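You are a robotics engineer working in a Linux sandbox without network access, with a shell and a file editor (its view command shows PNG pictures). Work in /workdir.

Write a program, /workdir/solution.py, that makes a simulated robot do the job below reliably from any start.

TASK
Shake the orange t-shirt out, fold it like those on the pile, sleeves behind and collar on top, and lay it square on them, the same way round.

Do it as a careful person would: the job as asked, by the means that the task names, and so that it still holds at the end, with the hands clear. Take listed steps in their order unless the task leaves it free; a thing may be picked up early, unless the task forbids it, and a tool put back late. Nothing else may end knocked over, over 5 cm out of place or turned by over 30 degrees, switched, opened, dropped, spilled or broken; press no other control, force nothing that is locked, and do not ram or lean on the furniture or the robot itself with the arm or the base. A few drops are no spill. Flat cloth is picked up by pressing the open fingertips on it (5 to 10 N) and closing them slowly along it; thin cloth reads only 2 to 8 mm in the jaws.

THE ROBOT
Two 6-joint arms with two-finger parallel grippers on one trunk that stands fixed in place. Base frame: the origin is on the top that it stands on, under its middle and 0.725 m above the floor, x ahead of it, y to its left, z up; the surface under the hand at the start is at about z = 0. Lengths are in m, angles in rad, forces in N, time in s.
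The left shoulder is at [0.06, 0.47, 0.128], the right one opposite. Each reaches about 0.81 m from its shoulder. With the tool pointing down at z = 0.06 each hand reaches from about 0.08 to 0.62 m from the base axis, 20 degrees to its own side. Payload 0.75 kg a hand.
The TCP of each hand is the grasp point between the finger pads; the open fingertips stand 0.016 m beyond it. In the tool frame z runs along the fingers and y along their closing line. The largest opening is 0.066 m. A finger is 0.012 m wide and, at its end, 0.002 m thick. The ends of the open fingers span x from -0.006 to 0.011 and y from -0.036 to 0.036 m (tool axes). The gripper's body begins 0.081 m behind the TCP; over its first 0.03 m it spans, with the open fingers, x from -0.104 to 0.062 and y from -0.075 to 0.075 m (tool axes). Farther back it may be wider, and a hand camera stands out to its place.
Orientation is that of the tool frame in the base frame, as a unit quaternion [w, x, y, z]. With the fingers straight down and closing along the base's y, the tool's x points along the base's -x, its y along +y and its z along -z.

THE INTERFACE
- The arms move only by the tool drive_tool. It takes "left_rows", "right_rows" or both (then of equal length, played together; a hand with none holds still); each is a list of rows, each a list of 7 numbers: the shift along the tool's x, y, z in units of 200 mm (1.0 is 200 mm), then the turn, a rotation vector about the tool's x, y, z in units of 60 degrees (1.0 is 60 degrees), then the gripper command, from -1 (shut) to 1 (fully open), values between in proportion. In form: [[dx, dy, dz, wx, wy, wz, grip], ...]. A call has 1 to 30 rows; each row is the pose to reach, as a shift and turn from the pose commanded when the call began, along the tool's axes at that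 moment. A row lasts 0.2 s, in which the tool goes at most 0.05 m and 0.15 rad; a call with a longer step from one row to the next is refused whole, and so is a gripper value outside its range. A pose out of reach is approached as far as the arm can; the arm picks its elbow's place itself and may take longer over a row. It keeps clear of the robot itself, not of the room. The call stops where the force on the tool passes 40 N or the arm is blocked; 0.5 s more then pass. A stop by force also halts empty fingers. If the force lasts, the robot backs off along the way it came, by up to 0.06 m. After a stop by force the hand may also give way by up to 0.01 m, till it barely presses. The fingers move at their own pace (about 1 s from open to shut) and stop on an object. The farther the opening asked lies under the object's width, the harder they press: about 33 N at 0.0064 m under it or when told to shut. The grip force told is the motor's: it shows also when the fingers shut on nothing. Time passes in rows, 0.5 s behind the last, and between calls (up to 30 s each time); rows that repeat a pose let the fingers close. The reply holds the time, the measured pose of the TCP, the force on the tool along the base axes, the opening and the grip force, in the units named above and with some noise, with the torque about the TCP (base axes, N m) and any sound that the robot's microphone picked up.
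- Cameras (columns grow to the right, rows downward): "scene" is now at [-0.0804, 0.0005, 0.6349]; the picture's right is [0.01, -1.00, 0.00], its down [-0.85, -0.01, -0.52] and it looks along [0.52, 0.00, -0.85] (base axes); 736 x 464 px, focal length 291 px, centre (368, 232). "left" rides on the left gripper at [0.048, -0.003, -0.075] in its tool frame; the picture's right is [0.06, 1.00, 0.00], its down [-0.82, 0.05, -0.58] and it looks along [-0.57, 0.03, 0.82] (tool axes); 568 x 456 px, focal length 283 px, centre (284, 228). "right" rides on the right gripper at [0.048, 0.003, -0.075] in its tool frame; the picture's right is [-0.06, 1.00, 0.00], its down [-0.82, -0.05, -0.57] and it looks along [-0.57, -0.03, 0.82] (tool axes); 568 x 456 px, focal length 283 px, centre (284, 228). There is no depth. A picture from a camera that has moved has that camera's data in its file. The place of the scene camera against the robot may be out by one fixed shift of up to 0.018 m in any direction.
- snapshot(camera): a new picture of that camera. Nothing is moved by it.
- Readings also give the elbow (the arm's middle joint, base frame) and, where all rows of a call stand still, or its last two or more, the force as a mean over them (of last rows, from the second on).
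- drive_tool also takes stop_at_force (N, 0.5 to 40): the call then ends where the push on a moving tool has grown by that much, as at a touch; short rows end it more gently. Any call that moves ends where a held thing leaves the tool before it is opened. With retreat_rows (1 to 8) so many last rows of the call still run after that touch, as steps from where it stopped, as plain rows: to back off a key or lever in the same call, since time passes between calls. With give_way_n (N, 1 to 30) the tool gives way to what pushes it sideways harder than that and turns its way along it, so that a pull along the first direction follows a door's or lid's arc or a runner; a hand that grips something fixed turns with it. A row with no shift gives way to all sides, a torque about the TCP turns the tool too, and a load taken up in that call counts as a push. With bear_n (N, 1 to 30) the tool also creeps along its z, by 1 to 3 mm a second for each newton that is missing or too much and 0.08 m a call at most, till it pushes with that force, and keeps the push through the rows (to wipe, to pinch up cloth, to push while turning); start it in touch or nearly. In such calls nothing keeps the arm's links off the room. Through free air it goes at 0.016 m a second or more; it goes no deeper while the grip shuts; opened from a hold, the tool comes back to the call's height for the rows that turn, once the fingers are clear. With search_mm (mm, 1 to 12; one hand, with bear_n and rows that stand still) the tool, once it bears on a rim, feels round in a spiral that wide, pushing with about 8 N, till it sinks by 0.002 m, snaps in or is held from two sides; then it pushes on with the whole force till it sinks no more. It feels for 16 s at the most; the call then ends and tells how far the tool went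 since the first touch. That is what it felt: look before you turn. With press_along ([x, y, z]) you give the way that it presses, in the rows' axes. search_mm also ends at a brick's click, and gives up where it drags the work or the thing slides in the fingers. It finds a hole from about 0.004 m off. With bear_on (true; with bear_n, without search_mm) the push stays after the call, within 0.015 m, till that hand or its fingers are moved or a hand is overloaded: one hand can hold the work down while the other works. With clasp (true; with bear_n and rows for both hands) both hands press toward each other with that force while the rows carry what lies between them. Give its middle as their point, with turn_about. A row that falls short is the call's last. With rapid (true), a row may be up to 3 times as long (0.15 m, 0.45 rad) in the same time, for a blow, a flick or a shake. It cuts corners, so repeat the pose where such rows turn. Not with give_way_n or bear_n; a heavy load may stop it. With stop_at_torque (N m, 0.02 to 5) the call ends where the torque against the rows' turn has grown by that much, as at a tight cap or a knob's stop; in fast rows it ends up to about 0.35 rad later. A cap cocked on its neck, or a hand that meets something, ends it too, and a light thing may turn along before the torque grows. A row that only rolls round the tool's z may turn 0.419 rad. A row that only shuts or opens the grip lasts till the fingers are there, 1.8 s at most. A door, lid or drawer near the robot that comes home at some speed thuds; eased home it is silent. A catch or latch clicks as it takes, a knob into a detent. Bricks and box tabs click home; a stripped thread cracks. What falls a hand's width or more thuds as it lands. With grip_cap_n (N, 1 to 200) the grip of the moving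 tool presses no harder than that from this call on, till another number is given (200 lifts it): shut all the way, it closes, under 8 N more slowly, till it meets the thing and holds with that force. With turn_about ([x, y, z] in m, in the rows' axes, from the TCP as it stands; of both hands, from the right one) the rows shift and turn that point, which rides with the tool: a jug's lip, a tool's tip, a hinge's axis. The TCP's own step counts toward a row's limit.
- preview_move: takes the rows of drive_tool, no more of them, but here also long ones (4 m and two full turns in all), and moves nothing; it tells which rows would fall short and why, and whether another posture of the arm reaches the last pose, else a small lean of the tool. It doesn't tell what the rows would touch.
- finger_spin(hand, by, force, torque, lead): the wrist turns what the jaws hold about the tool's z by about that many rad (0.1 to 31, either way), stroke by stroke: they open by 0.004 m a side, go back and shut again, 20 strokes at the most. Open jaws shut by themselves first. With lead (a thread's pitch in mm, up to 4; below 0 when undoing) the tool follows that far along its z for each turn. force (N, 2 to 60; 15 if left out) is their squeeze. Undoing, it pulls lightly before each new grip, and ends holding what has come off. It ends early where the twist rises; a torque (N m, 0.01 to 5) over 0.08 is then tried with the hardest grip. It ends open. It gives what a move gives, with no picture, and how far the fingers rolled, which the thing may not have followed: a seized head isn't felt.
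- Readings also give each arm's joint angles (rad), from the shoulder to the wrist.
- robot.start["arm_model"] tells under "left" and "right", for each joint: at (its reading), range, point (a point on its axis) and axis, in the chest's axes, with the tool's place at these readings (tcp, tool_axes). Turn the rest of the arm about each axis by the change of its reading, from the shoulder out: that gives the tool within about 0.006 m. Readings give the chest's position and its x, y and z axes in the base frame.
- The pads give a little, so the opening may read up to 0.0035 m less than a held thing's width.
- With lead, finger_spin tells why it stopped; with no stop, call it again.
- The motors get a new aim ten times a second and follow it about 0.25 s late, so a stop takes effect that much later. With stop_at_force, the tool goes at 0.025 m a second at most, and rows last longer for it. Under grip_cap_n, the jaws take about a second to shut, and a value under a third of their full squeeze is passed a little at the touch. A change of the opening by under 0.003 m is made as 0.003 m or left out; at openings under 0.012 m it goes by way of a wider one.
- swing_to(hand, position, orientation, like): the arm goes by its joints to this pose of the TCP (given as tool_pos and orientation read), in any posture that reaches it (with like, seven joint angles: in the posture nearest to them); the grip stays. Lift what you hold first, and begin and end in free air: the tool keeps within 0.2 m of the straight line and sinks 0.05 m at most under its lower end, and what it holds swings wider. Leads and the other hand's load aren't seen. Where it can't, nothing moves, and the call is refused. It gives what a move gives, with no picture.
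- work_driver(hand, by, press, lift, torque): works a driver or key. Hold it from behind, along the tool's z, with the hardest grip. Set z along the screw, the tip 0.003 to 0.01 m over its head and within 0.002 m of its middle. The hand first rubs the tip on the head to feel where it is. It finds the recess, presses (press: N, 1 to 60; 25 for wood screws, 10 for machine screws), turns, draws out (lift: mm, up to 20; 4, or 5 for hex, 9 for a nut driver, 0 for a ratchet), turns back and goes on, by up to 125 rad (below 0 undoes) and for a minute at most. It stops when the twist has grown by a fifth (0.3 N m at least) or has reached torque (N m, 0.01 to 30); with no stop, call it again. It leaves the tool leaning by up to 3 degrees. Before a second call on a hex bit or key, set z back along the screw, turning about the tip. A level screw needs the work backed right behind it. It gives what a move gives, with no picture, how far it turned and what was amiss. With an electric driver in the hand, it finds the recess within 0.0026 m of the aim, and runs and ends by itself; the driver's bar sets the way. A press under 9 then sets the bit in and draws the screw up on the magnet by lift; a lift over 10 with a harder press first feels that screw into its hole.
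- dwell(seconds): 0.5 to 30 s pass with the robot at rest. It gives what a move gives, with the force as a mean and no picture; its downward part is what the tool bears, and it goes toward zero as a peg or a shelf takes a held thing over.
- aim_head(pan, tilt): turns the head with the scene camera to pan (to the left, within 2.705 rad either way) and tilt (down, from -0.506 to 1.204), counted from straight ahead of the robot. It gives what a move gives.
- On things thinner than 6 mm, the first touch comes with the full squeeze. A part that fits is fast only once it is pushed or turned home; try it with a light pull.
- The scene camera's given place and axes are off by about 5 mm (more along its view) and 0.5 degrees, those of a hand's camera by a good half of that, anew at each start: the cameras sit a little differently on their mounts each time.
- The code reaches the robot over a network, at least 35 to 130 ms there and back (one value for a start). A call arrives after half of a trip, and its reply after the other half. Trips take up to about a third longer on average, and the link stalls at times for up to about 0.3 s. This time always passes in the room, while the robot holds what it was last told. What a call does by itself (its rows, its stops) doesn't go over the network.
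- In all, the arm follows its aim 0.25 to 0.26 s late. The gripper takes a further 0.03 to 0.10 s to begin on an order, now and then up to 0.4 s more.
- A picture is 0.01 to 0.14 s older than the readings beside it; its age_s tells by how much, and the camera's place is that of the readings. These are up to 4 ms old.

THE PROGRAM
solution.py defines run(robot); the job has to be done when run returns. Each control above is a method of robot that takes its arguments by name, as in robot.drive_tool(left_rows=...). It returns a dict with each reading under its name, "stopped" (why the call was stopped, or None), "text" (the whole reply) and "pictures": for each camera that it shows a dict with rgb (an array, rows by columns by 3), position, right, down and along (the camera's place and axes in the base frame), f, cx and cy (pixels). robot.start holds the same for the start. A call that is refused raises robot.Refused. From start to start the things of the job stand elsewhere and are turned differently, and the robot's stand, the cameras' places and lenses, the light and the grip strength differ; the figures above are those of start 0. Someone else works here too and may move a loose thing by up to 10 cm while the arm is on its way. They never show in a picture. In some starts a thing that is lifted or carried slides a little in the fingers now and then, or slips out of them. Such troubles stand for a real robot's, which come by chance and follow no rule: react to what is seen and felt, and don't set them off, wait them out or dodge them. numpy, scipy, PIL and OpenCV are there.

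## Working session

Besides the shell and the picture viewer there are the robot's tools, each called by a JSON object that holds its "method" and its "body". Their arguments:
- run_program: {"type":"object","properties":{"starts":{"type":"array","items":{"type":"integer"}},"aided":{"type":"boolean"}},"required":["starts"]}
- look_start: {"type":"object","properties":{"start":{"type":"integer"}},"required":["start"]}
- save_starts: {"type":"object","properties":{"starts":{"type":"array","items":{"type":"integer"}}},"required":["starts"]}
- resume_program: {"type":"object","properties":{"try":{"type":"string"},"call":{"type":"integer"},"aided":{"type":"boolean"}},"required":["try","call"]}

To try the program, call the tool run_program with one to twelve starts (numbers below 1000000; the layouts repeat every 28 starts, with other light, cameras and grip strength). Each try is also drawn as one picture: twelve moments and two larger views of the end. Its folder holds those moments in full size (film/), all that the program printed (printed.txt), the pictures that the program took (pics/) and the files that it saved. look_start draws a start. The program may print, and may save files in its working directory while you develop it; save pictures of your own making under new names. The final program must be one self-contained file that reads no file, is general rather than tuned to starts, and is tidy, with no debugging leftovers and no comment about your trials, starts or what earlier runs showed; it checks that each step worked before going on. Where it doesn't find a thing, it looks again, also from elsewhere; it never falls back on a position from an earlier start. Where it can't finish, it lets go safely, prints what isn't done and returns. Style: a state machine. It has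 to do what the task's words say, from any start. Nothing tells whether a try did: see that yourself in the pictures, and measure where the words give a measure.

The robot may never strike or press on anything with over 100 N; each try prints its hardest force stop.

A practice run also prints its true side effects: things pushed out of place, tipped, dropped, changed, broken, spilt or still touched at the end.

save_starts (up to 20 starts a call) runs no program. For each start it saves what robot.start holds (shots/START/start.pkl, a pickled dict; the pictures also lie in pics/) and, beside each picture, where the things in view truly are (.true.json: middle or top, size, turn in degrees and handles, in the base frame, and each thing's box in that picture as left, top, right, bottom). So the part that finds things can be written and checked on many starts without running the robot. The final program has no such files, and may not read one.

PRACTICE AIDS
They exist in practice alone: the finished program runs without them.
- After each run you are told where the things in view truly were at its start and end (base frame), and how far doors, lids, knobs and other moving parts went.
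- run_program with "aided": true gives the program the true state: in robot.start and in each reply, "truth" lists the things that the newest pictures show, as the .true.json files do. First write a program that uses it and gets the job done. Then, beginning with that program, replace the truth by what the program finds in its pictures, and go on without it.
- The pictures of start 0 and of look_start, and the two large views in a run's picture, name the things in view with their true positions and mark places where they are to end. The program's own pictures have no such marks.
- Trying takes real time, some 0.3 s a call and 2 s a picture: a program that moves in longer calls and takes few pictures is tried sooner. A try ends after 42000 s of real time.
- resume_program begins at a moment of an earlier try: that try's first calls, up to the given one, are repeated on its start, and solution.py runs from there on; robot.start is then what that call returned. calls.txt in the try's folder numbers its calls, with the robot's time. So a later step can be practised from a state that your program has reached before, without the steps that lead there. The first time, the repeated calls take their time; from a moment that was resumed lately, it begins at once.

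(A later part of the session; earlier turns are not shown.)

```bash
cd /workdir; cat dev/head.py dev/lib.py
```

```text
"""Shakes a t-shirt out, folds it and lays it on a pile of folded ones.

Hanging the shirt from one hand after the other finds its tips. From them the hands work their way to two
holds on the line of the first side fold, at the hem and at the shoulder. Laying the shirt there and back
from these holds folds both sides and sleeves under. The strip is then pinched at its middle, so that it
hangs folded in half, and is drawn over the pile. Lengths are in m, angles in rad.
"""
import math
from collections import namedtuple

import cv2
import numpy as np
from scipy.ndimage import binary_fill_holes, map_coordinates
from scipy.optimize import least_squares
from scipy.spatial.transform import Rotation

HANDS = ('left', 'right')
OTHER = {'left': 'right', 'right': 'left'}
SIDE = {'left': 1.0, 'right': -1.0}
SHOULDER = {'left': np.array([0.06, 0.47, 0.128]), 'right': np.array([0.06, -0.47, 0.128])}
WRIST_TO_TCP = 0.2
WRIST_REACH = 0.58
TIP = 0.016
FULL_OPENING = 0.066
PRESS_CREEP = 0.0025    # a soft arm stretches by this much when it presses down
DOWN = Rotation.from_matrix(np.diag([-1.0, 1.0, -1.0]))
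UP = np.array([0.0, 0.0, 1.0])


class Trouble(Exception):
    """A step did not work; the state machine lets go and looks again."""


def unit(v):
    return np.asarray(v, float) / max(np.linalg.norm(v), 1e-9)


def direction(angle):
    return np.array([math.cos(angle), math.sin(angle)])


def bearing(v):
    return math.atan2(v[1], v[0])


def wrap(angle, period=2 * math.pi):
    return (angle + period / 2) % period - period / 2


def at(xy, z):
    return np.array([xy[0], xy[1], z], float)


# ---------------------------------------------------------------- arms

class Pose(namedtuple('Pose', 'p heading lean')):
    """TCP place, heading of the hand (across its closing line) and lean of the fingers."""

    def rotation(self):
        return (Rotation.from_rotvec([self.lean[1], -self.lean[0], 0.0])
                * Rotation.from_euler('z', self.heading) * DOWN)

    def wrist(self):
        return self.p - WRIST_TO_TCP * self.rotation().apply(UP)

    def tips(self):
        return self.p + TIP * self.rotation().apply(UP)

    def moved(self, shift):
        return Pose(self.p + shift, self.heading, self.lean)

    def blend(self, other, t):
        return Pose(*(a + t * (b - a) for a, b in zip(self, other)))

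    @staticmethod
    def of(p, rotation, near):
        z = rotation.apply(UP)
        lean = unit(z[:2]) * math.acos(np.clip(-z[2], -1, 1))
        twist = Rotation.from_rotvec([lean[1], -lean[0], 0.0]).inv() * rotation * DOWN.inv()
        return Pose(np.array(p, float), near + wrap(twist.as_rotvec()[2] - near), lean)


def outward(hand, p):
    return bearing(np.asarray(p)[:2] - SHOULDER[hand][:2])


def nearest_heading(hand, p, line):
    """The heading along a line that asks the least turn of the wrist."""
    return outward(hand, p) + wrap(line - outward(hand, p), math.pi)


def pose_for(hand, p, heading=None, level=False, least=0.0, lean=(0.0, 0.0)):
    """The most upright pose that reaches p; with level, both fingertips are equally high."""
    p = np.asarray(p, float)
    radial = outward(hand, p)
    heading = radial if heading is None else heading
    way = direction(nearest_heading(hand, p, heading) if level else radial)
    leans = lean + np.arange(least, 1.6, 0.02)[:, None] * way
    angles = np.linalg.norm(leans, axis=1, keepdims=True)
    wrists = p - WRIST_TO_TCP * np.hstack([leans * np.sinc(angles / math.pi), -np.cos(angles)])
    spans = np.linalg.norm(wrists - SHOULDER[hand], axis=1)
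    return Pose(p, heading, leans[np.argmax(spans <= max(WRIST_REACH, spans.min()))])


def tips_at(hand, point, heading, lean):
    """The pose that puts the fingertips at a point."""
    pose = pose_for(hand, point + TIP * UP, heading, lean=lean)
    return pose_for(hand, point - TIP * pose.rotation().apply(UP), heading, lean=lean)


def stretched(middle, line, span, z, inward=0.3, lean=(0.0, 0.0), twist=(0.0, 0.0), rise=0.0):
    """Both hands facing each other on a line; its bearing and its rise run from the right hand to the left."""
    way = direction(line)
    headings = np.add((line - math.pi, line), twist)
    return {h: tips_at(h, at(middle, z) + SIDE[h] / 2 * at(span * way, rise), heading, tilt - SIDE[h] * bow * way)
            for h, heading, bow, tilt in zip(HANDS, headings, np.broadcast_to(inward, 2), np.broadcast_to(lean, (2, 2)))}


def through(*steps):
    return {h: [step[h] for step in steps] for h in steps[0]}


# Balls (x, y, z, radius) in the tool frame that together enclose a hand.
HAND_BALLS = np.array([(0, 0, -0.005, 0.02), (0, 0, -0.045, 0.035), (0, 0.043, -0.1, 0.034), (0, -0.043, -0.1, 0.034),
                       (-0.078, 0, -0.12, 0.034), (0.045, 0, -0.08, 0.02), (0, 0, -0.15, 0.04), (0, 0, -0.2, 0.04)])
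LINK = 0.303
POST_RADIUS = 0.025


def hull(hand, pose):
    """The centres and radii of balls that enclose a hand and its forearm."""
    reach = pose.wrist() - SHOULDER[hand]
    rise = unit(np.cross(np.cross(reach, UP), reach)) * math.sqrt(max(LINK ** 2 - reach @ reach / 4, 0.0))
    forearm = np.linspace(SHOULDER[hand] + reach / 2 + rise, pose.wrist(), 6)
    centres = np.vstack([pose.p + pose.rotation().apply(HAND_BALLS[:, :3]), forearm])
    return centres, np.append(HAND_BALLS[:, 3], np.full(len(forearm), 0.04))


def clearance(poses):
    """The least gap between the two arms, and between either and the camera's post."""
    (a, ra), (b, rb) = (hull(h, poses[h]) for h in HANDS)
    between = np.linalg.norm(a[:, None] - b, axis=2) - ra[:, None] - rb
    post = np.linalg.norm(np.vstack([a, b])[:, :2], axis=1) - np.append(ra, rb) - POST_RADIUS
    return min(between.min(), post.min())


def grip_value(opening):
    return float(np.clip(2 * opening / FULL_OPENING - 1, -1, 1))


class Arms:
    """Moves the hands through absolute poses by keeping track of the commanded ones."""

    def __init__(self, robot):
        self.robot = robot
        self.reading = dict(robot.start)
        self.pose = {h: self.measured(h) for h in HANDS}
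        self.opening = {h: FULL_OPENING if self.width(h) > 0.03 else 0.0 for h in HANDS}

    def measured(self, hand):
        w, x, y, z = self.reading[hand + '_orientation']
        p = self.reading[hand + '_tool_pos']
        return Pose.of(p, Rotation.from_quat([x, y, z, w]), outward(hand, p))

    def width(self, hand):
        return self.reading[hand + '_width']

    def holds(self, hand):
        return self.opening[hand] == 0 and 0.001 <= self.width(hand) < 0.03

    def span(self):
        """The distance between the fingertips of the two hands."""
        return np.linalg.norm(self.pose['left'].tips() - self.pose['right'].tips())

    def raised(self, hand, by, shift=(0.0, 0.0)):
        pose = self.pose[hand]
        return pose_for(hand, pose.p + at(shift, by), pose.heading, lean=pose.lean)

    def call(self, rows, **options):
        """One drive_tool call; rows maps a hand to its (pose, opening) list."""
        arguments = {}
        for hand, path in rows.items():
            origin, back = self.pose[hand].p, self.pose[hand].rotation().inv()
            arguments[hand + '_rows'] = [
                [*map(float, back.apply(q.p - origin) / 0.2),
                 *map(float, (back * q.rotation()).as_rotvec() / (math.pi / 3)), grip_value(opening)]
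                for q, opening in path]
        reply = self.robot.drive_tool(**arguments, **options)
        self.reading.update(reply)
        for hand, path in rows.items():
            self.pose[hand], self.opening[hand] = path[-1]
            now = self.measured(hand)
            if reply['stopped']:
                self.pose[hand] = now
            elif 'bear_n' in options:
                self.pose[hand] = Pose(now.p - 0.004 * UP, *self.pose[hand][1:])
            elif np.linalg.norm(now.p - self.pose[hand].p) > 0.025:
                self.pose[hand] = now
        return reply['stopped']

    def move(self, speed=0.24, opening=None, jaws_first=False, **routes):
        """Takes each named hand through its poses; both pass their n-th pose together."""
        routes = {h: list(r) if isinstance(r, list) else [r] for h, r in routes.items()}
        count = max(map(len, routes.values()))
        routes = {h: r + r[-1:] * (count - len(r)) for h, r in routes.items()}
        opening = {h: (opening or {}).get(h, self.opening[h]) for h in routes}
        step = 0.2 * speed
        turn = min(0.42, max(0.14, 3.3 * step))
        rapid = step > 0.049
        if not rapid:
            turn = 0.14
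        rows, last = {h: [(self.pose[h], opening[h])] * jaws_first for h in routes}, dict(self.pose)
        for k in range(count):
            n = max(max(np.linalg.norm(r[k].p - last[h].p) / step,
                        (abs(r[k].heading - last[h].heading) + np.linalg.norm(r[k].lean - last[h].lean)) / turn)
                    for h, r in routes.items())
            n = max(1, math.ceil(n))
            for h, r in routes.items():
                rows[h] += [(last[h].blend(r[k], (i + 1) / n), opening[h]) for i in range(n)]
                last[h] = r[k]
        total = len(next(iter(rows.values())))
        gaps = [clearance({**self.pose, **{h: r[i][0] for h, r in rows.items()}}) for i in range(total)]
        if min(gaps) < min(0.004, clearance(self.pose) - 0.002):
            log('GAPS', np.array(gaps))  #dev
            raise Trouble('no room for the hand')
        for i in range(0, total, 30):
            stop = self.call({h: r[i:i + 30] for h, r in rows.items()}, **({'rapid': True} if rapid else {}))
            if stop:
                raise Trouble(stop)

    def follow(self, speed, slack, **poses):
        """Moves on to these poses, aiming beyond them by what the soft joints trail, except along slack."""
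        lags = {h: self.pose[h].p - self.measured(h).p for h in poses}
        common = np.mean(list(lags.values()), axis=0)
        self.move(speed, **{h: q.moved(0.85 * (lags[h] - (lags[h] - common) @ slack * slack)) for h, q in poses.items()})

    def set_jaws(self, opening, *hands):
        for _ in range(3):
            if not self.call({h: [(self.pose[h], opening)] for h in hands}):
                break

    def shake(self, hands, stroke, times):
        rows = {}
        for h in hands:
            rest = self.pose[h]
            rows[h] = [(q, 0.0) for q in [rest.moved(stroke), rest] * times + [rest]]
        stop = self.call(rows, rapid=True)
        if stop:
            raise Trouble(stop)

    def pinch(self, hands, force=6.0):
        """Presses the open fingertips on the cloth under them and closes them slowly."""
        opening = self.opening[hands[0]]
        down = unit(sum(self.pose[h].rotation().inv().apply(-UP) for h in hands)).tolist()
        openings = [opening] * 4 + list(np.linspace(opening, 0, 5))
        aims = {}
        for hand in hands:
            pose = self.pose[hand]
            lag = (pose.p - self.measured(hand).p)[:2]
            aims[hand] = pose.moved(at(lag - PRESS_CREEP * direction(outward(hand, pose.p)), 0.0))
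        if self.call({h: [(aims[h], k) for k in openings] for h in hands}, bear_n=force, press_along=down):
            self.set_jaws(0.0, *hands)


# ---------------------------------------------------------------- pictures

MAP_STEP = 0.002
MAP_X = (-0.25, 0.8)
MAP_Y = (-0.6, 0.6)
PILE_HEIGHT = 0.042


def project(picture, points):
    d = np.asarray(points, float) - picture['position']
    depth = np.maximum(d @ picture['along'], 1e-6)
    return np.stack([picture['cx'] - 0.5 + picture['f'] * (d @ picture['right']) / depth,
                     picture['cy'] - 0.5 + picture['f'] * (d @ picture['down']) / depth], -1)


def sample(image, picture, points):
    uv = np.clip(project(picture, points), -1e4, 1e4).astype(np.float32)
    return cv2.remap(image, uv[..., 0], uv[..., 1], cv2.INTER_LINEAR)


def map_points(z):
    xs, ys = np.arange(*MAP_X, MAP_STEP), np.arange(*MAP_Y, MAP_STEP)
    return np.stack(np.broadcast_arrays(xs[:, None], ys[None, :], z), -1)


def cell_to_xy(rows, columns):
    return np.stack([MAP_X[0] + MAP_STEP * np.asarray(rows), MAP_Y[0] + MAP_STEP * np.asarray(columns)], -1)


class View:
    """A picture with its colours balanced on the table top."""

    def __init__(self, picture):
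        self.picture = picture
        rgb = picture['rgb'].astype(np.float32)
        near = sample(rgb, picture, map_points(0.0)[150:330:4, 170:430:4]).reshape(-1, 3)
        grey = near[(near.max(1) < 1.45 * near.min(1))]
        grey = grey[grey.sum(1) > np.median(grey.sum(1))] if len(grey) > 20 else np.full((1, 3), 140.0)
        self.rgb = rgb / np.median(grey, 0).astype(np.float32)
        r, g, b = cv2.split(cv2.GaussianBlur(self.rgb, (0, 0), 0.6))
        self.orange = (r - g) / (r + g + b + 0.12)
        self.teal = (g - r) / (r + g + b + 0.12)
        self.yellow = (g - b) / (r + g + b + 0.12)
        self.shade = np.log(r + 0.01)

    def patch(self, image, frame, across, along, z):
        """One of this view's images on a level rectangle of a frame."""
        ts = np.stack(np.meshgrid(np.arange(*across, MAP_STEP), np.arange(*along, MAP_STEP)), -1)
        return sample(image, self.picture, np.dstack([frame.xy(ts), np.full(ts.shape[:2], z)]))

    def shows_print(self, frame, along, z):
        """Whether the print of the shirt's front shows near the middle line of a frame."""
        yellow, orange = (self.patch(image, frame, (-0.05, 0.05), along, z) for image in (self.yellow, self.orange))
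        return np.sum((yellow > 0.15) & (orange < 0.15) & (orange > -0.03)) * MAP_STEP ** 2 > 1.5e-4

    def creases(self, frame, across, along, z):
        """The area of the sharp dark lines in the cloth on a rectangle."""
        shade, orange = (self.patch(image, frame, across, along, z) for image in (self.shade, self.orange))
        cloth = cv2.erode((orange > 0.8 * np.median(orange)).astype(np.uint8), np.ones((7, 7), np.uint8))
        shade = np.where(cloth, shade, np.median(shade))
        dark = cv2.GaussianBlur(shade, (0, 0), 6) - cv2.GaussianBlur(shade, (0, 0), 1.2) > 0.12
        return np.sum(dark * cloth) * MAP_STEP ** 2

    def cloth_mask(self, heights):
        """The cells of the map that look orange at each of these heights."""
        mask = np.all([sample(self.orange, self.picture, map_points(z)) > 0.11 for z in heights], axis=0)
        mask = cv2.morphologyEx(mask.astype(np.uint8), cv2.MORPH_OPEN, np.ones((2, 2), np.uint8))
        _, labels, stats, _ = cv2.connectedComponentsWithStats(mask)
        keep = stats[:, cv2.CC_STAT_AREA] > 120
        keep[0] = False
        return keep[labels].astype(np.uint8)

    def pile_mask(self):
        """The cells of the map that show the top shirt of the pile."""
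        mask = (sample(self.teal, self.picture, map_points(0.9 * PILE_HEIGHT)) > 0.09).astype(np.uint8)
        return cv2.morphologyEx(mask, cv2.MORPH_OPEN, np.ones((5, 5), np.uint8))

    def cloth_points(self, z=0.004):
        return cell_to_xy(*np.nonzero(self.cloth_mask([z])))

    def hanging_length(self, p):
        """How far the cloth hangs below the point p; 0 if nothing hangs there."""
        zs = np.arange(min(p[2] - 0.06, 0.42), -0.02, -0.005)
        across = np.arange(-0.08, 0.08, 0.004)
        sheet = np.stack(np.broadcast_arrays(p[0], p[1] + across[None, :], zs[:, None]), -1)
        filled = (sample(self.orange, self.picture, sheet) > 0.11).any(1)
        if not filled[:8].any():
            return 0.0
        gaps = np.nonzero(~filled & (np.arange(len(zs)) > np.argmax(filled)))[0]
        return p[2] - (zs[gaps[0]] if len(gaps) else 0.0)
```

```bash
cd /workdir; cat dev/see.py dev/fitting.py
```

```text
class Frame(namedtuple('Frame', 'origin yaw')):
    """Axes on the table: s runs along yaw, t to the right of it."""

    def axes(self):
        return np.array([direction(self.yaw - math.pi / 2), direction(self.yaw)])

    def xy(self, *ts):
        return self.origin + np.asarray(ts[0] if len(ts) == 1 else ts, float) @ self.axes()

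    def local(self, xy):
        return (np.asarray(xy)[..., :2] - self.origin) @ self.axes().T


def along_lines(lines, step):
    """Points and left-hand normals along polygonal lines."""
    points, normals = [], []
    for corners in map(np.array, lines):
        for a, b in zip(corners, corners[1:]):
            n = max(1, round(np.linalg.norm(b - a) / step))
            points += [a + (b - a) * (i + 0.5) / n for i in range(n)]
            normals += [unit([a[1] - b[1], b[0] - a[0]])] * n
    return np.array(points), np.array(normals)


FOOT_EDGE = np.array([(0.168, 0.48), (0.168, 0.441), (0.103, 0.376), (0.016, 0.376), (-0.028, 0.422)])
POST_EDGE = [np.array([0.004, 0.0]) + 0.0545 * direction(a) for a in np.radians(np.arange(130, -131, -10))]


def camera_error(picture):
    """The shift of the scene camera that puts the robot's own feet and post where they belong."""
    points, normals = along_lines((FOOT_EDGE, FOOT_EDGE[::-1] * [1, -1], POST_EDGE), 0.008)
    shade = np.log(cv2.GaussianBlur(picture['rgb'].astype(np.float32).mean(2), (0, 0), 0.6) + 10)
    best = np.zeros(3)
    for span, step in ((0.027, 0.003), (0.004, 0.001)):
        steps = np.arange(-span, span + 1e-6, step)
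        shifts = best + np.stack(np.meshgrid(steps, steps, steps), -1).reshape(-1, 3)
        outer, inner = (sample(shade, picture, np.pad(points + k * normals, ((0, 0), (0, 1))) - shifts[:, None])
                        for k in (0.003, -0.003))
        score = np.tanh((outer - inner) / 0.6).mean(1) - 40 * shifts[:, 2] ** 2
        best = shifts[np.argmax(score)]
    return best


PILE_SIZE = (0.192, 0.218)
Pile = namedtuple('Pile', 'frame width length')


def find_pile(view):
    """The top shirt of the pile, its frame pointing away from the collar; None if it is not seen whole."""
    for contour in cv2.findContours(view.pile_mask(), cv2.RETR_EXTERNAL, cv2.CHAIN_APPROX_NONE)[0]:
        if not 0.03 < cv2.contourArea(contour) * MAP_STEP ** 2 < 0.06:
            continue
        edge = cell_to_xy(contour[:, 0, 1], contour[:, 0, 0])

        def box(yaw):
            return np.percentile(Frame(np.zeros(2), yaw).local(edge), [5, 95], axis=0)

        yaw = min(np.radians(np.arange(0, 90, 0.5)), key=lambda a: np.prod(np.diff(box(a), axis=0)))
        if np.diff(np.diff(box(yaw), axis=0)[0]) < 0:
            yaw += math.pi / 2
        low, high = box(yaw)
        if np.abs(high - low - PILE_SIZE).max() > 0.02:
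            continue
        frame = Frame(Frame(np.zeros(2), yaw).xy((low + high) / 2), yaw)
        t, s = frame.local(edge).T
        middle, sides = abs(t) < 0.02, [(abs(s) < 0.065) & (k * t > 0) for k in (-1, 1)]
        if s[middle & (s > 0)].mean() < -s[middle & (s < 0)].mean():
            yaw += math.pi
        yaw -= np.mean([np.polyfit(s[side], t[side], 1)[0] for side in sides])
        return Pile(Frame(frame.origin, wrap(yaw)), *(high - low))
    return None


# Stretches of the flat shirt's outline, as (t, s): t across it, s toward the collar, which ends at s = 0.
NECK_LINE = [(-0.066, -0.012), (-0.053, 0.0), (-0.03, -0.01), (0.0, -0.0135), (0.03, -0.01), (0.053, 0.0), (0.066, -0.012)]
SHOULDER_LINE = [(0.066, -0.014), (0.147, -0.057), (0.165, -0.071)]
CUFF_LINE = [(0.228, -0.156), (0.203, -0.188)]
CORNER_LINE = [(0.155, -0.32), (0.153, -0.424), (-0.02, -0.424)]

Match = namedtuple('Match', 'frame quality')
Band = namedtuple('Band', 'frame widths length ragged')
Packet = namedtuple('Packet', 'offset excess flaw fill')


class Silhouette:
    """The shirt's shape on the table, seen from above."""

    def __init__(self, view, heights=(0.004,)):
        self.mask = binary_fill_holes(view.cloth_mask(heights)).astype(np.uint8)
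        inner, outer = (cv2.distanceTransform(m, cv2.DIST_L2, 5) for m in (self.mask, 1 - self.mask))
        self.field = cv2.GaussianBlur(np.where(self.mask, inner - 0.5, 0.5 - outer) * MAP_STEP, (0, 0), 0.8)
        self.points = cell_to_xy(*np.nonzero(self.mask))

    def depth(self, xy):
        """How far inside the cloth these points lie; negative outside."""
        cells = (np.asarray(xy, float) - (MAP_X[0], MAP_Y[0])) / MAP_STEP
        return map_coordinates(self.field, cells.reshape(-1, 2).T, order=1, mode='nearest').reshape(cells.shape[:-1])

    def edge(self, start, way):
        """The last point of cloth on a ray."""
        ray = np.asarray(start) + np.arange(0, 0.5, 0.001)[:, None] * unit(way)
        inside = np.nonzero(self.depth(ray) > 0)[0]
        if not len(inside):
            raise Trouble('the cloth is not where its outline says')
        return ray[inside[-1]]

    def band(self, guess, half):
        """The cloth as a straight band, measured from half before to half behind the origin of a rough frame."""
        stations = np.linspace(-half, half, 9)
        sides = np.array([[guess.local(self.edge(guess.xy(0, s), k * guess.axes()[0]))[0] for k in (-1, 1)]
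                          for s in stations])
        slope, offset = np.polyfit(stations, sides.mean(1), 1)
        frame = Frame(guess.xy(offset, 0), guess.yaw - slope)
        widths = np.diff(sides)[:, 0]
        t, s = frame.local(self.points).T
        low, high = np.percentile(s, [0.3, 99.7])
        return Band(Frame(frame.xy(0, (low + high) / 2), frame.yaw), widths, high - low, abs(t).max() - np.median(widths) / 2)

    def match(self, lines, yaw, spread, near, within):
        """The best place for clockwise stretches of outline whose middle lies near a point."""
        points, normals = along_lines(lines, 0.006)
        middle = points.mean(0)
        coarse = cv2.GaussianBlur(self.mask.astype(np.float32), (0, 0), 1.5)[::2, ::2]
        cells = cell_to_xy(*(2 * np.indices(coarse.shape)))
        allowed = np.linalg.norm(cells - near, axis=-1) < within
        size = int(np.linalg.norm(points - middle, axis=1).max() / (2 * MAP_STEP)) + 5
        best = (-1.0, None, None)
        for angle in yaw + np.linspace(-spread, spread, 2 * int(spread / 0.06) + 1):
            kernel = np.zeros((2 * size + 1, 2 * size + 1), np.float32)
            for offset in (-0.009, -0.004, 0.004, 0.009):
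                spots = Frame(np.zeros(2), angle).xy(points - middle + offset * normals) / (2 * MAP_STEP)
                np.add.at(kernel, tuple(np.round(spots).astype(int).T + size), -np.sign(offset))
            score = cv2.filter2D(coarse, -1, kernel, borderType=cv2.BORDER_CONSTANT) * allowed
            k = np.unravel_index(np.argmax(score), score.shape)
            if score[k] > best[0]:
                best = (score[k], cells[k], angle)

        def misfit(q):
            return self.depth(Frame(q[:2], q[2]).xy(points - middle))

        q = least_squares(misfit, [*best[1], best[2]], loss='cauchy', f_scale=0.003, x_scale=[1, 1, 8],
                          diff_step=None, max_nfev=25).x
        frame = Frame(Frame(q[:2], q[2]).xy(-middle), q[2])
        inner, outer = (self.depth(frame.xy(points + k * normals)) for k in (-0.006, 0.006))
        return Match(frame, float(np.mean((inner > 0) & (outer < 0))))


def hand_error(picture, tips, shape):
    """How far the fingertips truly lie from where they are read, by the cloth's outline in the hand's camera."""
    r, g, b = cv2.split(cv2.GaussianBlur(picture['rgb'].astype(np.float32), (0, 0), 1.2))
    cloth = cv2.morphologyEx(((r - g) / (r + g + b + 20) > 0.15).astype(np.uint8), cv2.MORPH_OPEN, np.ones((5, 5)))
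    table = (g > 0.5 * np.percentile(g, 97)) & (cloth == 0)
    outline = cloth - cv2.erode(cloth, np.ones((3, 3)))
    v, u = np.nonzero(outline * cv2.dilate(table.astype(np.uint8), np.ones((9, 9))))
    rays = picture['along'] + (np.outer(u + 0.5 - picture['cx'], picture['right'])
                               + np.outer(v + 0.5 - picture['cy'], picture['down'])) / picture['f']

    def hits(q):
        turn = Rotation.from_rotvec(q[3:])
        eye, ways = tips + q[:3] + turn.apply(picture['position'] - tips), turn.apply(rays)
        return eye[:2] + ways[:, :2] * (0.004 - eye[2]) / np.minimum(ways[:, 2:], -0.01)

    if len(rays) > 100:
        rays = rays[(np.linalg.norm(hits(np.zeros(6)) - tips[:2], axis=1) < 0.16) & (abs(shape.depth(hits(np.zeros(6)))) < 0.03)]
    if len(rays) < 100:
        return np.zeros(2)
    likely = np.array([0.012, 0.012, 0.006, 0.06, 0.06, 0.06])
    q = np.zeros(6)
    for blur in (0.008, 0.002):
        q = least_squares(lambda q: np.append(np.arcsinh(shape.depth(hits(q)) / blur) * math.sqrt(40 / len(rays)), q / likely),
                          q, x_scale=likely, max_nfev=30).x
    fitting = np.mean(abs(shape.depth(hits(q))) < 0.003)
    log('SIGHT', 1e3 * q[:3], np.degrees(q[3:]), len(rays), fitting)  #dev
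    return q[:2] * (fitting > 0.6 and np.linalg.norm(q[:2]) < 0.03)
```

```bash
cd /workdir; cat -n dev/job.py | sed -n 1,250p
```

```text
     1	
     2	
     3	# ---------------------------------------------------------------- the job
     4	
     5	R = math.radians
     6	SHOULDER_HOLD = 0.087   # the holds for the side fold lie this far from the shirt's middle
     7	HEM_HOLD = 0.071
     8	SLEEVE_SPAN = 0.445     # spans between the fingertips that leave the cloth just taut
     9	DIAGONAL_SPAN = 0.384
    10	HELD_LENGTH = 0.362
    11	LAY_LINE = R(70)        # bearing of the line between the hands when the collar is laid out
    12	STRIP = Frame(np.array([0.234, -0.004]), R(62))     # where the shirt is folded to a strip; s runs toward the hem
    13	STRIP_WIDTH = 0.162     # less than the pile's, for the side folds open a little when they are let go and when they hang
    14	STRIP_INSET = 0.041     # the holds at the strip's middle lie this far inside its edges
    15	STRIP_HEIGHTS = (0.004, 0.012)  # heights between which the cloth's outline lies
    16	PACKET_HEIGHTS = (0.046, 0.066)
    17	NECK_PARALLAX = 0.004           # on the pile the collar stands a little higher and so seems to lie farther right
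    18	ALIKE = (0.0, -math.pi)         # the twist that has both hands face the same way, so that they fit close together
    19	PINCH_LEANS = (0.68, -0.03)     # how far the left and the right hand then lean toward the other
    20	DRAPE_LEANS = (0.75, -0.05)
    21	PARKED = {h: pose_for(h, [0.2, SIDE[h] * 0.4, 0.24]) for h in HANDS}
    22	HEAD_AIMS = ((0.1, 1.08), (-0.4, 0.95), (0.7, 0.95))
    23	BOTH_PLIES = 0.0031     # the jaws read this much or more on the front and the back of the shirt together
    24	WITH_FLAP = 0.0048      # and this much with a side that is folded under them
    25	FULL_HANG = 0.58        # from this height the shirt hangs clear of the table by any hold
    26	MOST_REPEATS = 2
    27	MOST_TROUBLES = 12
    28	NEAT = 0.019            # a shirt with no greater flaw than this is let go at once
    29	TOLERANCE = 0.025
    30	FUSSY_TIME = 450        # so long a doubtful fold is reason enough to begin anew
    31	PATIENCE = 720          # and so long any real trouble is
    32	
    33	
    34	def far_tip(points, way, radius):
    35	    """A spot just inside the cloth's farthest corner along a way."""
    36	    if not len(points):
    37	        raise Trouble('the shirt is not in view')
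    38	    tip = points[np.argmax(points @ way)]
    39	    return points[np.linalg.norm(points - tip, axis=1) < radius].mean(0)
    40	
    41	
    42	def pinch_pose(hand, xy, heading=None):
    43	    return pose_for(hand, at(xy, TIP + 0.009), heading, level=True)
    44	
    45	
    46	def abreast(frame, span, s, z, inward, lean=0.0):
    47	    """Both hands side by side across a frame, their jaws closing along it."""
    48	    return stretched(frame.xy(0, s), frame.yaw + math.pi / 2, span, z, inward, lean * direction(frame.yaw), ALIKE)
    49	
    50	
    51	def find_shoulder(shape):
    52	    """The shirt's frame by its near shoulder and cuff, or by its collar if that lies flat too; None if neither does."""
    53	    sleeve = shape.match([SHOULDER_LINE, CUFF_LINE], LAY_LINE + R(142), R(27), near=(0.15, 0.05), within=0.08)
    54	    collar = shape.match([NECK_LINE, SHOULDER_LINE], sleeve.frame.yaw, R(8), near=sleeve.frame.xy(0.051, -0.023), within=0.025)
    55	    log('YOKE', sleeve.quality, collar.quality, math.degrees(sleeve.frame.yaw), sleeve.frame.local(collar.frame.origin))  #dev
    56	    if collar.quality > 0.94 and abs(collar.frame.yaw - sleeve.frame.yaw) < R(9):
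    57	        return collar.frame
    58	    return sleeve.frame if sleeve.quality > 0.87 and sleeve.frame.yaw < LAY_LINE + R(168) else None
    59	
    60	
    61	def neck_offset(shape, frame, s):
    62	    """How far to the right of a frame's middle line the neck lies, at the end that is near s."""
    63	    neck = shape.match([NECK_LINE], frame.yaw + math.pi, R(15), near=frame.xy(0, s), within=0.05)
    64	    return frame.local(neck.frame.origin)[0]
    65	
    66	
    67	def expect(holds, otherwise):
    68	    if not holds:
    69	        raise Trouble(otherwise)
    70	
    71	
    72	class Job:
    73	    """The state machine: each state does one step, checks it and returns the next state."""
    74	
    75	    def __init__(self, robot):
    76	        self.robot = robot
    77	        self.arms = Arms(robot)
    78	        self.camera_shift = None
    79	        self.pile = None
    80	        self.hangs = []             # the hands and heights that the shirt is still to hang from
    81	        self.turn_heights = None    # of the hem and the shoulder where the side fold turns back
    82	        self.strip = None
    83	        self.span = None            # between the holds on the strip
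    84	        self.aim = None             # the frame that the shirt is drawn along on the pile
    85	        self.repeats = 0
    86	        self.troubles = 0
    87	
    88	    def step(self, state):
    89	        """Runs one state and gives the next."""
    90	        log('STATE', state.__name__)  #dev
    91	        try:
    92	            following = state()
    93	        except (Trouble, self.robot.Refused) as trouble:
    94	            print(f'{state.__name__}: {trouble}')
    95	            log('TROUBLE', trouble); self.peek('trouble')  #dev
    96	            self.troubles += 1
    97	            if state == self.give_up:
    98	                self.arms.set_jaws(0.04, *HANDS)
    99	                return None
   100	            following = self.recover if self.within(PATIENCE) else self.give_up
   101	        self.repeats = self.repeats + 1 if following == state else 0
   102	        return following
   103	
   104	    def within(self, seconds):
   105	        return self.arms.reading['clock'] - self.robot.start['clock'] < seconds and self.troubles < MOST_TROUBLES
   106	
   107	    def begin_from(self, hand, *heights):
   108	        """Begins to sort the shirt out from this hand's hold; the hands take turns to hang it from these heights."""
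   109	        expect(self.within(PATIENCE), 'there is no time to begin anew')
   110	        self.hangs = list(zip((hand, OTHER[hand], hand), heights))
   111	        return self.find_tips
   112	
   113	    def again(self, state, why):
   114	        """The same step once more, with the holds as they are."""
   115	        expect(self.repeats < MOST_REPEATS, why)
   116	        print(f'{state.__name__}: {why}; once more')
   117	        log('AGAIN', why)  #dev
   118	        return state
   119	
   120	    # ---- looking
   121	
   122	    def look(self):
   123	        picture = self.robot.snapshot(camera='scene')['pictures']['scene']
   124	        if self.camera_shift is None:
   125	            self.camera_shift = camera_error(picture)
   126	            log('CAM', self.camera_shift)  #dev
   127	        return View(dict(picture, position=picture['position'] + self.camera_shift))
   128	
   129	    def aim_head(self, pan, tilt):
   130	        self.robot.aim_head(pan=pan, tilt=tilt)
   131	
   132	    def search(self, find, what):
   133	        """Looks for a thing; where it does not show, again with the hands out of the way and to either side."""
   134	        found = find(self.look())
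   135	        if found is None:
   136	            self.arms.move(speed=0.4, **PARKED)
   137	            for aim in HEAD_AIMS:
   138	                if found is None:
   139	                    self.aim_head(*aim)
   140	                    found = find(self.look())
   141	            self.aim_head(*HEAD_AIMS[0])
   142	        expect(found is not None, f'{what} is not to be seen within reach')
   143	        return found
   144	
   145	    def pile_gap(self, xy):
   146	        beyond = abs(self.pile.frame.local(xy)) - (self.pile.width / 2, self.pile.length / 2)
   147	        return np.linalg.norm(np.maximum(beyond, 0), axis=-1)
   148	
   149	    def find_middle(self, view):
   150	        """A spot well inside the cloth and near its middle, off the pile if there is one."""
   151	        shape = Silhouette(view, [0.04])
   152	        points = shape.points[shape.depth(shape.points) > 0.025]
   153	        points = points[(abs(np.linalg.norm(points, axis=1) - 0.35) < 0.25) & (self.pile.frame.local(points)[:, 0] < 0.07)]
   154	        if not len(points):
   155	            return None
   156	        on_pile = self.pile_gap(points) < 0.04
   157	        return points[np.argmin(np.linalg.norm(points - shape.points.mean(0), axis=1) + on_pile)]
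   158	
   159	    def measure_packet(self, view):
   160	        """The shirt on the pile: how far it lies off, how much too wide it is, its worst flaw and how it fills its box."""
   161	        pile = self.pile
   162	        shape = Silhouette(view, PACKET_HEIGHTS)
   163	        expect(len(shape.points), 'the shirt is not in view')
   164	        expect(view.shows_print(pile.frame, (-0.04, 0.08), 0.065), 'the front is not on top')
   165	        astray = self.pile_gap(cell_to_xy(*np.nonzero(view.pile_mask()))) > 0.025
   166	        expect(np.sum(astray) * MAP_STEP ** 2 < 0.001, 'the pile has been moved')
   167	        box = np.percentile(pile.frame.local(shape.points), [0.1, 99.9], axis=0)
   168	        (left, near), (right, far) = box - np.outer((-0.5, 0.5), (pile.width, pile.length + 0.012))
   169	        middle, neck = (left + right) / 2, neck_offset(shape, pile.frame, -pile.length / 2) - NECK_PARALLAX
   170	        flaw = np.abs([left, right, right - left, near, far, neck - middle, 0.8 * neck]).max()
   171	        fill = len(shape.points) * MAP_STEP ** 2 / np.prod(box[1] - box[0])
   172	        log('PACKET', np.array([left, right, near, far]), 'neck', neck, 'flaw', flaw, 'fill', fill, np.sum(astray))  #dev
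   173	        return Packet(np.array([(2 * middle + neck) / 3, near]), right - left, flaw, fill)
   174	
   175	    # ---- handling
   176	
   177	    def sighted(self, hand, pose, shape):
   178	        """The pose corrected by what the hand's own camera shows of the shirt's outline from just above it."""
   179	        self.arms.move(speed=0.2, **{hand: [pose.moved(at(-0.01 * direction(pose.heading), 0.035))] * 2})
   180	        picture = self.robot.snapshot(camera=hand)['pictures'][hand]
   181	        return pose.moved(-at(hand_error(picture, self.arms.measured(hand).tips(), shape), 0.0))
   182	
   183	    def take(self, poses, opening=0.04, shape=None):
   184	        """Pinches the cloth up at these poses, exactly if its shape is given, and makes sure that each hand holds it."""
   185	        arms = self.arms
   186	        expect(all(self.pile_gap(q.p) > 0.022 for q in poses.values()), 'the spot to pinch is too near the pile')
   187	        arms.move(speed=0.45, opening=dict.fromkeys(poses, opening),
   188	                  **{h: [arms.raised(h, 0.07 * (arms.pose[h].p[2] < 0.09)), q.moved(0.06 * UP)] for h, q in poses.items()})
   189	        if shape:
   190	            poses = {h: self.sighted(h, q, shape) for h, q in poses.items()}
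   191	        arms.move(speed=0.2, **poses)
   192	        arms.pinch(list(poses), 6.0)
   193	        for hand, pose in poses.items():
   194	            log('PINCH', hand, pose.p, arms.measured(hand).p, arms.width(hand))  #dev
   195	            inward = 0.006 * direction(pose.heading) if shape else 0.01 * unit(arms.pose[OTHER[hand]].p - pose.p)
   196	            for _ in range(2):
   197	                if not arms.holds(hand) or (shape and arms.width(hand) < BOTH_PLIES):
   198	                    pose = pose.moved(at(inward, 0.0))
   199	                    arms.move(speed=0.2, opening={hand: opening + 0.008}, **{hand: [pose.moved(0.02 * UP)] * 5 + [pose]})
   200	                    arms.pinch([hand], 8.0)
   201	                    log('PINCH again', hand, pose.p, arms.measured(hand).p, arms.width(hand))  #dev
   202	        self.expect_hold(*poses)
   203	
   204	    def expect_hold(self, *hands):
   205	        for hand in hands:
   206	            expect(self.arms.holds(hand), f'the {hand} hand holds nothing')
   207	
   208	    def let_go(self, *hands, opening=0.04, shift=(0.0, 0.0), to=PARKED):
   209	        arms = self.arms
   210	        arms.move(speed=0.4, opening=dict.fromkeys(hands, opening), jaws_first=True,
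   211	                  **{h: [arms.raised(h, 0.012, shift), arms.raised(h, 0.1 * (arms.pose[h].p[2] < 0.2), shift), to[h]]
   212	                     for h in hands})
   213	
   214	    def shake_out(self, poses, times):
   215	        """Lifts the shirt to these poses and shakes it."""
   216	        rise = 0.11 * min(self.arms.pose[h].p[2] < 0.2 for h in poses)
   217	        self.arms.move(speed=0.4, **through({h: self.arms.raised(h, rise) for h in poses}, poses))
   218	        self.arms.shake(list(poses), -0.1 * UP, times)
   219	        self.expect_hold(*poses)
   220	
   221	    def over_pile(self, s, z, lean=0.0):
   222	        return abreast(self.aim, self.span, s, z, DRAPE_LEANS, lean)
   223	
   224	    # ---- states
   225	
   226	    def survey(self):
   227	        self.aim_head(*HEAD_AIMS[0])
   228	        self.pile = self.search(find_pile, 'the pile')
   229	        log('PILE', self.pile.frame.origin, math.degrees(self.pile.frame.yaw))  #dev
   230	        return self.pick_up
   231	
   232	    def pick_up(self):
   233	        """Takes the shirt by its middle, however it lies."""
   234	        arms = self.arms
   235	        middle = self.search(self.find_middle, 'the shirt')
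   236	        hand = 'left' if middle[1] > 0.4 * middle[0] - 0.2 else 'right'
   237	        height = 0.058 if self.pile_gap(middle) > 0.02 else PILE_HEIGHT + 0.026
   238	        arms.move(speed=0.55, opening={hand: 0.042}, **{**PARKED, hand: pose_for(hand, at(middle, height + 0.072))})
   239	        arms.move(**{hand: pose_for(hand, at(middle, height))})
   240	        arms.set_jaws(0.0, hand)
   241	        if not arms.holds(hand):
   242	            self.take({hand: pinch_pose(hand, middle)})
   243	        return self.begin_from(hand, 0.42, FULL_HANG)
   244	
   245	    def find_tips(self):
   246	        """Lets the shirt hang, lays it out in a line and takes its far end with the free hand."""
   247	        arms = self.arms
   248	        hand, height = self.hangs.pop(0)
   249	        free, side = OTHER[hand], SIDE[hand]
   250	        low = {h: arms.pose[h].p[2] < 0.15 for h in HANDS}
```

```bash
cd /workdir; cat -n dev/job.py | sed -n 250,500p
```

```text
   250	        low = {h: arms.pose[h].p[2] < 0.15 for h in HANDS}
   251	        aside = (0.0, -0.08 * side * (abs(arms.pose[free].p[1]) < 0.35))
   252	        arms.move(speed=0.45, opening={free: 0.04}, jaws_first=True,
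   253	                  **{hand: [arms.raised(hand, 0.12 * low[hand]), pose_for(hand, [0.21, -side * 0.04, height])],
   254	                     free: [arms.raised(free, 0.1 * low[free], aside), PARKED[free]]})
   255	        arms.shake([hand], -0.12 * UP, 2)
   256	        length = self.look().hanging_length(arms.measured(hand).p)
   257	        log('LENGTH', length)  #dev
   258	        if length == 0:
   259	            arms.set_jaws(0.04, hand)
   260	        self.expect_hold(hand)
   261	        end = [0.21, side * 0.27, np.clip(length - 0.22, 0.06, height - 0.245)]
   262	        arms.move(speed=0.3, **{hand: [pose_for(hand, [0.21, -side * 0.06, min(height, length + 0.03)]),
   263	                                       pose_for(hand, end, lean=(0.0, -0.35 * side * (end[2] < 0.2)))]})
   264	        self.expect_hold(hand)
   265	        self.take({free: pinch_pose(free, far_tip(self.look().cloth_points(), [0, -side], 0.03))})
   266	        return self.find_tips if self.hangs else self.spread
   267	
   268	    def spread(self):
   269	        """Shakes the shirt out between its two tips and lays it down to see what they are."""
   270	        self.arms.move(speed=0.4, **stretched([0.3, 0.085], R(90), 0.44, 0.39, 0.6))
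   271	        self.arms.shake(HANDS, -0.12 * UP, 2)
   272	        self.peek('hang2')  #dev
   273	        self.expect_hold(*HANDS)
   274	        self.arms.move(speed=0.3, **through(stretched([0.42, 0.125], R(95), 0.434, 0.327, 0.6),
   275	                                            stretched([0.16, 0.085], R(91), 0.41, 0.115, 0.4),
   276	                                            stretched([0.145, 0.085], R(89), 0.42, 0.025, 0.3)))
   277	        self.expect_hold(*HANDS)
   278	        out, across = (self.look().cloth_points() - (0.145, 0.085)).T
   279	        left, right = (np.max(out[abs(across - k) < 0.02], initial=0.0) for k in (0.105, -0.105))
   280	        log('SPREAD', left, right)  #dev
   281	        if min(left, right) > 0.235:
   282	            return self.lay_by_sleeves
   283	        return self.take_sleeve if left > right else self.take_collar
   284	
   285	    def take_sleeve(self):
   286	        """The right hand has a sleeve and the left the hem: the left changes to the other sleeve."""
   287	        self.let_go('left', opening=0.035)
   288	        cuff = far_tip(self.look().cloth_points(), direction(R(28)), 0.045)
   289	        self.take({'left': pinch_pose('left', cuff, R(-75))})
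   290	        return self.lay_by_sleeves
   291	
   292	    def take_collar(self):
   293	        """The left hand has the sleeve: a new hold at the collar brings the tips the other way round."""
   294	        self.let_go(*HANDS, opening=0.035)
   295	        collar = Silhouette(self.look()).edge([0.145, 0.11], [1.0, 0.0]) - (0.03, 0.0)
   296	        self.take({'right': pinch_pose('right', collar)})
   297	        return self.begin_from('right', 0.46, FULL_HANG)
   298	
   299	    def lay_by_sleeves(self):
   300	        """Shakes the shirt out by its sleeves and draws it toward the robot, so that the hem lies flat."""
   301	        span = min(SLEEVE_SPAN, self.arms.span() + 0.04)
   302	
   303	        def line(out, z, inward):
   304	            return stretched((0.41, 0.17) + out * direction(R(10)), R(100), span, z, inward)
   305	
   306	        self.shake_out(line(-0.05, 0.41, 0.6), 2)
   307	        self.arms.move(speed=0.3, **through(line(0.02, 0.325, 0.5), line(-0.09, 0.285, 0.4), line(-0.26, 0.165, 0.1)))
   308	        self.expect_hold(*HANDS)
   309	        self.peek('hemheld')  #dev
   310	        return self.take_hem
   311	
   312	    def take_hem(self):
   313	        """The left hand changes from its sleeve to the hem, on the line of the first side fold."""
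   314	        self.arms.move(speed=0.45, opening={'left': 0.04}, jaws_first=True, left=pose_for('left', [0.14, 0.32, 0.28]))
   315	        shape = Silhouette(self.look())
   316	        corner, quality = shape.match([CORNER_LINE], R(200), R(22), near=(0.31, 0.25), within=0.09)
   317	        log('HEM', quality, math.degrees(corner.yaw), corner.xy(CORNER_LINE[1]))  #dev
   318	        expect(quality > 0.8 and abs(corner.yaw - R(200)) < R(22), 'no corner of the hem lies flat')
   319	        way = direction(corner.yaw)
   320	        spot = shape.edge(corner.xy(HEM_HOLD, -0.35), -way) + 0.028 * way
   321	        self.take({'left': pinch_pose('left', spot, corner.yaw - 2 * math.pi)}, shape=shape)
   322	        return self.lay_by_diagonal
   323	
   324	    def lay_by_diagonal(self):
   325	        """Shakes the shirt out by the hem and the far sleeve and draws it away, so that the collar lies flat."""
   326	        span, twist = min(DIAGONAL_SPAN, self.arms.span()), (R(-45), R(75 + 45 * self.repeats))
   327	        ground = Frame(np.zeros(2), LAY_LINE)
   328	
   329	        def line(out, z, inward):
   330	            return stretched(ground.xy(out, 0.09), LAY_LINE, span, z, inward, twist=twist)
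   331	
   332	        self.shake_out(stretched(ground.xy(0.24, 0.15), LAY_LINE, 0.61 * span, 0.42, (0.3, 0.7), twist=twist, rise=0.71 * span), 3)
   333	        self.shake_out(line(0.24, 0.44, 0.45), 2)
   334	        self.peek('hangA')  #dev
   335	        self.arms.move(speed=0.3, **line(0.085, 0.365, 0.45))
   336	        self.arms.move(speed=0.24, **through(line(0.085, 0.325, 0.4), line(0.17, 0.275, 0.35),
   337	                                             line(0.28, 0.19, 0.3), line(0.4, 0.09, 0.2)))
   338	        self.expect_hold(*HANDS)
   339	        if not find_shoulder(Silhouette(self.look())) and not self.repeats:
   340	            return self.again(self.lay_by_diagonal, 'the shoulder does not lie flat')
   341	        return self.take_shoulder
   342	
   343	    def take_shoulder(self):
   344	        """The right hand changes from its sleeve to the shoulder, on the line of the first side fold."""
   345	        self.let_go('right', to={'right': pose_for('right', [0.22, -0.28, 0.2], R(45))})
   346	        view = self.look()
   347	        shape = Silhouette(view)
   348	        yoke = find_shoulder(shape)
   349	        expect(yoke, 'no shoulder lies flat')
   350	        log('SHOULDER', 1.0, math.degrees(yoke.yaw), yoke.origin)  #dev
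   351	        way = direction(yoke.yaw)
   352	        spot = shape.edge(yoke.xy(SHOULDER_HOLD, -0.12), way) - 0.027 * way
   353	        self.take({'right': pinch_pose('right', spot, yoke.yaw - math.pi - R(3))}, shape=shape)
   354	        if not view.shows_print(yoke, (-0.21, -0.06), 0.004):
   355	            print('take_shoulder: the back is on top; the shirt is taken the other way round')
   356	            log('AGAIN back up')  #dev
   357	            return self.begin_from('right', 0.52, FULL_HANG)
   358	        self.turn_heights = np.full(2, STRIP_WIDTH + 0.015)
   359	        return self.fold_sides
   360	
   361	    def fold_sides(self):
   362	        """Held along one fold line, the shirt is laid there and back, which puts both sides and sleeves under it."""
   363	        back = -STRIP.axes()[0]
   364	        turn, rise = self.turn_heights.mean(), self.turn_heights[0] - self.turn_heights[1]
   365	
   366	        def line(near, z, inward=0.3, lean=0.0, rise=0.0):
   367	            leans = -lean * np.outer((0.35, 0.25), back)
   368	            return stretched(STRIP.origin + near * back, STRIP.yaw, HELD_LENGTH, z, inward, leans, rise=rise)
   369	
   370	        self.shake_out(stretched(STRIP.origin + 0.045, STRIP.yaw, HELD_LENGTH, 0.44, 0.45), 3)
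   371	        self.arms.move(speed=0.3, **line(0.075, 0.365, 0.4))
   372	        self.arms.move(speed=0.2, **through(line(0.075, 0.335, 0.4), line(0.02, 0.3), line(-0.06, turn + 0.05, rise=0.6 * rise),
   373	                                            line(-0.135, turn, rise=rise)))
   374	        self.arms.move(speed=0.2, **through(line(-0.07, turn - 0.03, lean=0.4), line(-0.02, 0.087, (0.1, 0.3), 0.9),
   375	                                            line(0.027, 0.04, (0.1, 0.3), 1.0), line(0.082, 0.019, (0.1, 0.3), 1.0)))
   376	        self.expect_hold(*HANDS)
   377	        view = self.look()
   378	        widths = Silhouette(view, STRIP_HEIGHTS).band(Frame(STRIP.xy(0, 0.02), STRIP.yaw), 0.09).widths
   379	        excess = np.polyval(np.polyfit(np.linspace(-0.07, 0.11, len(widths)), widths, 1), (0.15, -0.15)) - STRIP_WIDTH
   380	        creases = view.creases(STRIP, (-0.02, 0.08), (-0.17, 0.0), 0.012)
   381	        log('HELD', widths, excess, 1e4 * creases, self.turn_heights)  #dev
   382	        if self.repeats < MOST_REPEATS and (creases > 2.5e-4 or any(abs(excess) > (0.012, 0.008))):
   383	            self.turn_heights -= np.clip(0.7 * excess, -0.012, 0.012)
   384	            return self.again(self.fold_sides, 'the sides are not folded evenly')
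   385	        expect((creases < 4e-4 and all(abs(excess) < 0.02)) or not self.within(PATIENCE), 'the sides do not fold evenly')
   386	        self.let_go(*HANDS, opening=0.024, shift=0.018 * back)
   387	        return self.check_strip
   388	
   389	    def check_strip(self):
   390	        """With the hands clear, judges the side folds and sees where the pile stands now."""
   391	        view = self.look()
   392	        self.pile = find_pile(view) or self.search(find_pile, 'the pile')
   393	        shape = Silhouette(view, STRIP_HEIGHTS)
   394	        strip = self.strip = shape.band(STRIP, 0.15)
   395	        neck = neck_offset(shape, strip.frame, -strip.length / 2)
   396	        creases = view.creases(strip.frame, (-0.08, 0.08), (-0.17, 0.18), 0.012)
   397	        log('STRIP', strip.frame.origin, math.degrees(strip.frame.yaw), *strip[1:], 'neck', neck, 'creases', 1e4 * creases)  #dev
   398	        expect(0.405 < strip.length < 0.45 and strip.ragged < 0.025 and min(strip.widths) > 0.14, 'the sides are not folded in')
   399	        neat = np.percentile(strip.widths, 75) < 0.179 and strip.ragged < 0.012 and abs(neck) < 0.017 and creases < 3.5e-4
   400	        return self.take_corner if not neat and self.within(FUSSY_TIME) else self.take_strip
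   401	
   402	    def take_corner(self):
   403	        """Begins anew from the near corner of the strip's hem, a hold that brings the front on top again."""
   404	        print('take_corner: the sides are not folded neatly; once more from the start')
   405	        log('AGAIN corner')  #dev
   406	        strip = self.strip
   407	        corner = strip.frame.xy(0.016 - strip.widths[-1] / 2, strip.length / 2 - 0.028)
   408	        self.take({'left': pinch_pose('left', corner, strip.frame.yaw - math.pi)})
   409	        return self.begin_from('left', FULL_HANG, FULL_HANG)
   410	
   411	    def take_strip(self):
   412	        """Pinches the strip at its middle, through both of the sides that lie under it."""
   413	        spot = Frame(self.strip.frame.xy(0, 0.005), self.strip.frame.yaw + R(0.5))
   414	        span = np.clip(np.median(self.strip.widths) - 2 * STRIP_INSET, 0.075, 0.11)
   415	        self.take(abreast(spot, span, 0.0, 0.012, PINCH_LEANS), 0.056)
   416	        for _ in range(2):
   417	            missed = [h for h in HANDS if self.arms.width(h) < WITH_FLAP]
   418	            if missed:
   419	                log('THIN', missed)  #dev
   420	                self.arms.move(speed=0.2, opening=dict.fromkeys(HANDS, 0.056), jaws_first=True,
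   421	                               **abreast(spot, span, 0.0, 0.04, PINCH_LEANS))
   422	                spot = Frame(spot.xy(-0.006 * sum(SIDE[h] for h in missed), 0), spot.yaw)
   423	                span += 0.012 * len(missed)
   424	                self.take(abreast(spot, span, 0.0, 0.012, PINCH_LEANS), 0.056)
   425	        self.span = span + 0.01
   426	        self.arms.move(speed=0.24, **abreast(spot, self.span, 0.0, 0.29, PINCH_LEANS))
   427	        self.expect_hold(*HANDS)
   428	        self.peek('hangP')  #dev
   429	        self.aim = Frame(self.pile.frame.xy(-0.002, -0.003), self.pile.frame.yaw)
   430	        return self.drape
   431	
   432	    def drape(self):
   433	        """Draws the two hanging halves over the pile, from its near end to its far one, the collar's half on top."""
   434	        arms, pile = self.arms, self.pile
   435	        across = at(self.aim.axes()[0], 0.0)
   436	        arms.move(speed=0.2, **self.over_pile(-0.145, 0.29))
   437	        lean = -0.2
   438	        for s, z, part in ((-0.135, 0.252, 0.0), (-0.065, 0.185, 0.25), (0.02, 0.112, 0.65), (0.088, 0.058, 1.0)):
   439	            arms.follow(0.16, across, **self.over_pile(s, z, part * lean))
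   440	            log('AT', *(np.append(self.aim.local(q.p + TIP * q.rotation().apply(UP)), (q.p + TIP * q.rotation().apply(UP))[2]) for q in map(arms.measured, HANDS)), self.span)  #dev
   441	            if z > 0.25 and not self.repeats: self.peek('ready')  #dev
   442	        self.expect_hold(*HANDS)
   443	        packet = self.measure_packet(self.look())
   444	        if packet.flaw > NEAT + 0.002 * self.repeats and packet.excess < 0.03 and self.repeats < MOST_REPEATS:
   445	            arms.move(speed=0.2, **through(self.over_pile(0.05, 0.115, 0.7 * lean), self.over_pile(-0.02, 0.2, 0.3 * lean),
   446	                                           self.over_pile(-0.1, 0.275)))
   447	            self.aim = Frame(self.aim.xy(np.clip(packet.offset * (-0.7, -0.5), -0.012, 0.012)), self.aim.yaw)
   448	            return self.again(self.drape, 'the shirt does not lie square on the pile')
   449	        allowed = TOLERANCE - 0.003 * self.within(FUSSY_TIME)
   450	        expect(packet.flaw < allowed or not self.within(PATIENCE), 'the shirt does not lie neatly on the pile')
   451	        self.let_go(*HANDS, opening=0.03, shift=0.025 * direction(pile.frame.yaw))
   452	        return self.inspect
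   453	
   454	    def inspect(self):
   455	        """With the hands clear, compares the shirt with the pile under it."""
   456	        view = self.look()
   457	        packet = self.measure_packet(view)
   458	        creases = view.creases(self.pile.frame, (-0.085, 0.085), (-0.06, 0.1), 0.062)
   459	        expect(packet.flaw < TOLERANCE + 0.002, 'the shirt does not lie square on the pile')
   460	        expect(packet.fill > 0.79 and creases < 5e-4, 'the shirt does not lie smooth')
   461	        print('The shirt is shaken out, folded and laid on the pile.')
   462	        return None
   463	
   464	    def recover(self):
   465	        """Goes on from whatever hold is left, or picks the shirt up anew."""
   466	        if self.pile is None:
   467	            return self.survey
   468	        holding = [h for h in HANDS if self.arms.holds(h)][:1]
   469	        self.let_go(*(h for h in HANDS if h not in holding))
   470	        return self.begin_from(holding[0], FULL_HANG, FULL_HANG, FULL_HANG) if holding else self.pick_up
   471	
   472	    def give_up(self):
   473	        """Lays down what is still held and takes the hands away."""
   474	        print('Not done: the shirt does not lie neatly folded on the pile.')
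   475	        for hand in HANDS:
   476	            if self.arms.holds(hand) and not self.arms.holds(OTHER[hand]):
   477	                self.arms.move(speed=0.3, **{OTHER[hand]: PARKED[OTHER[hand]],
   478	                                             hand: [self.arms.raised(hand, 0.1), pose_for(hand, [0.22, SIDE[hand] * 0.05, 0.3]),
   479	                                                    pose_for(hand, [0.22, SIDE[hand] * 0.12, 0.06])]})
   480	            self.let_go(hand)
   481	        return None
   482	
   483	    def peek(self, tag): log('TAG', tag); self.robot.snapshot(camera='scene')  #dev
   484	
   485	
   486	def run(robot):
   487	    robot = dev_start(robot)  #dev
   488	    job = Job(robot)
   489	    robot.arms = job.arms  #dev
   490	    state = job.survey
   491	    while state:
   492	        state = job.step(state)
```

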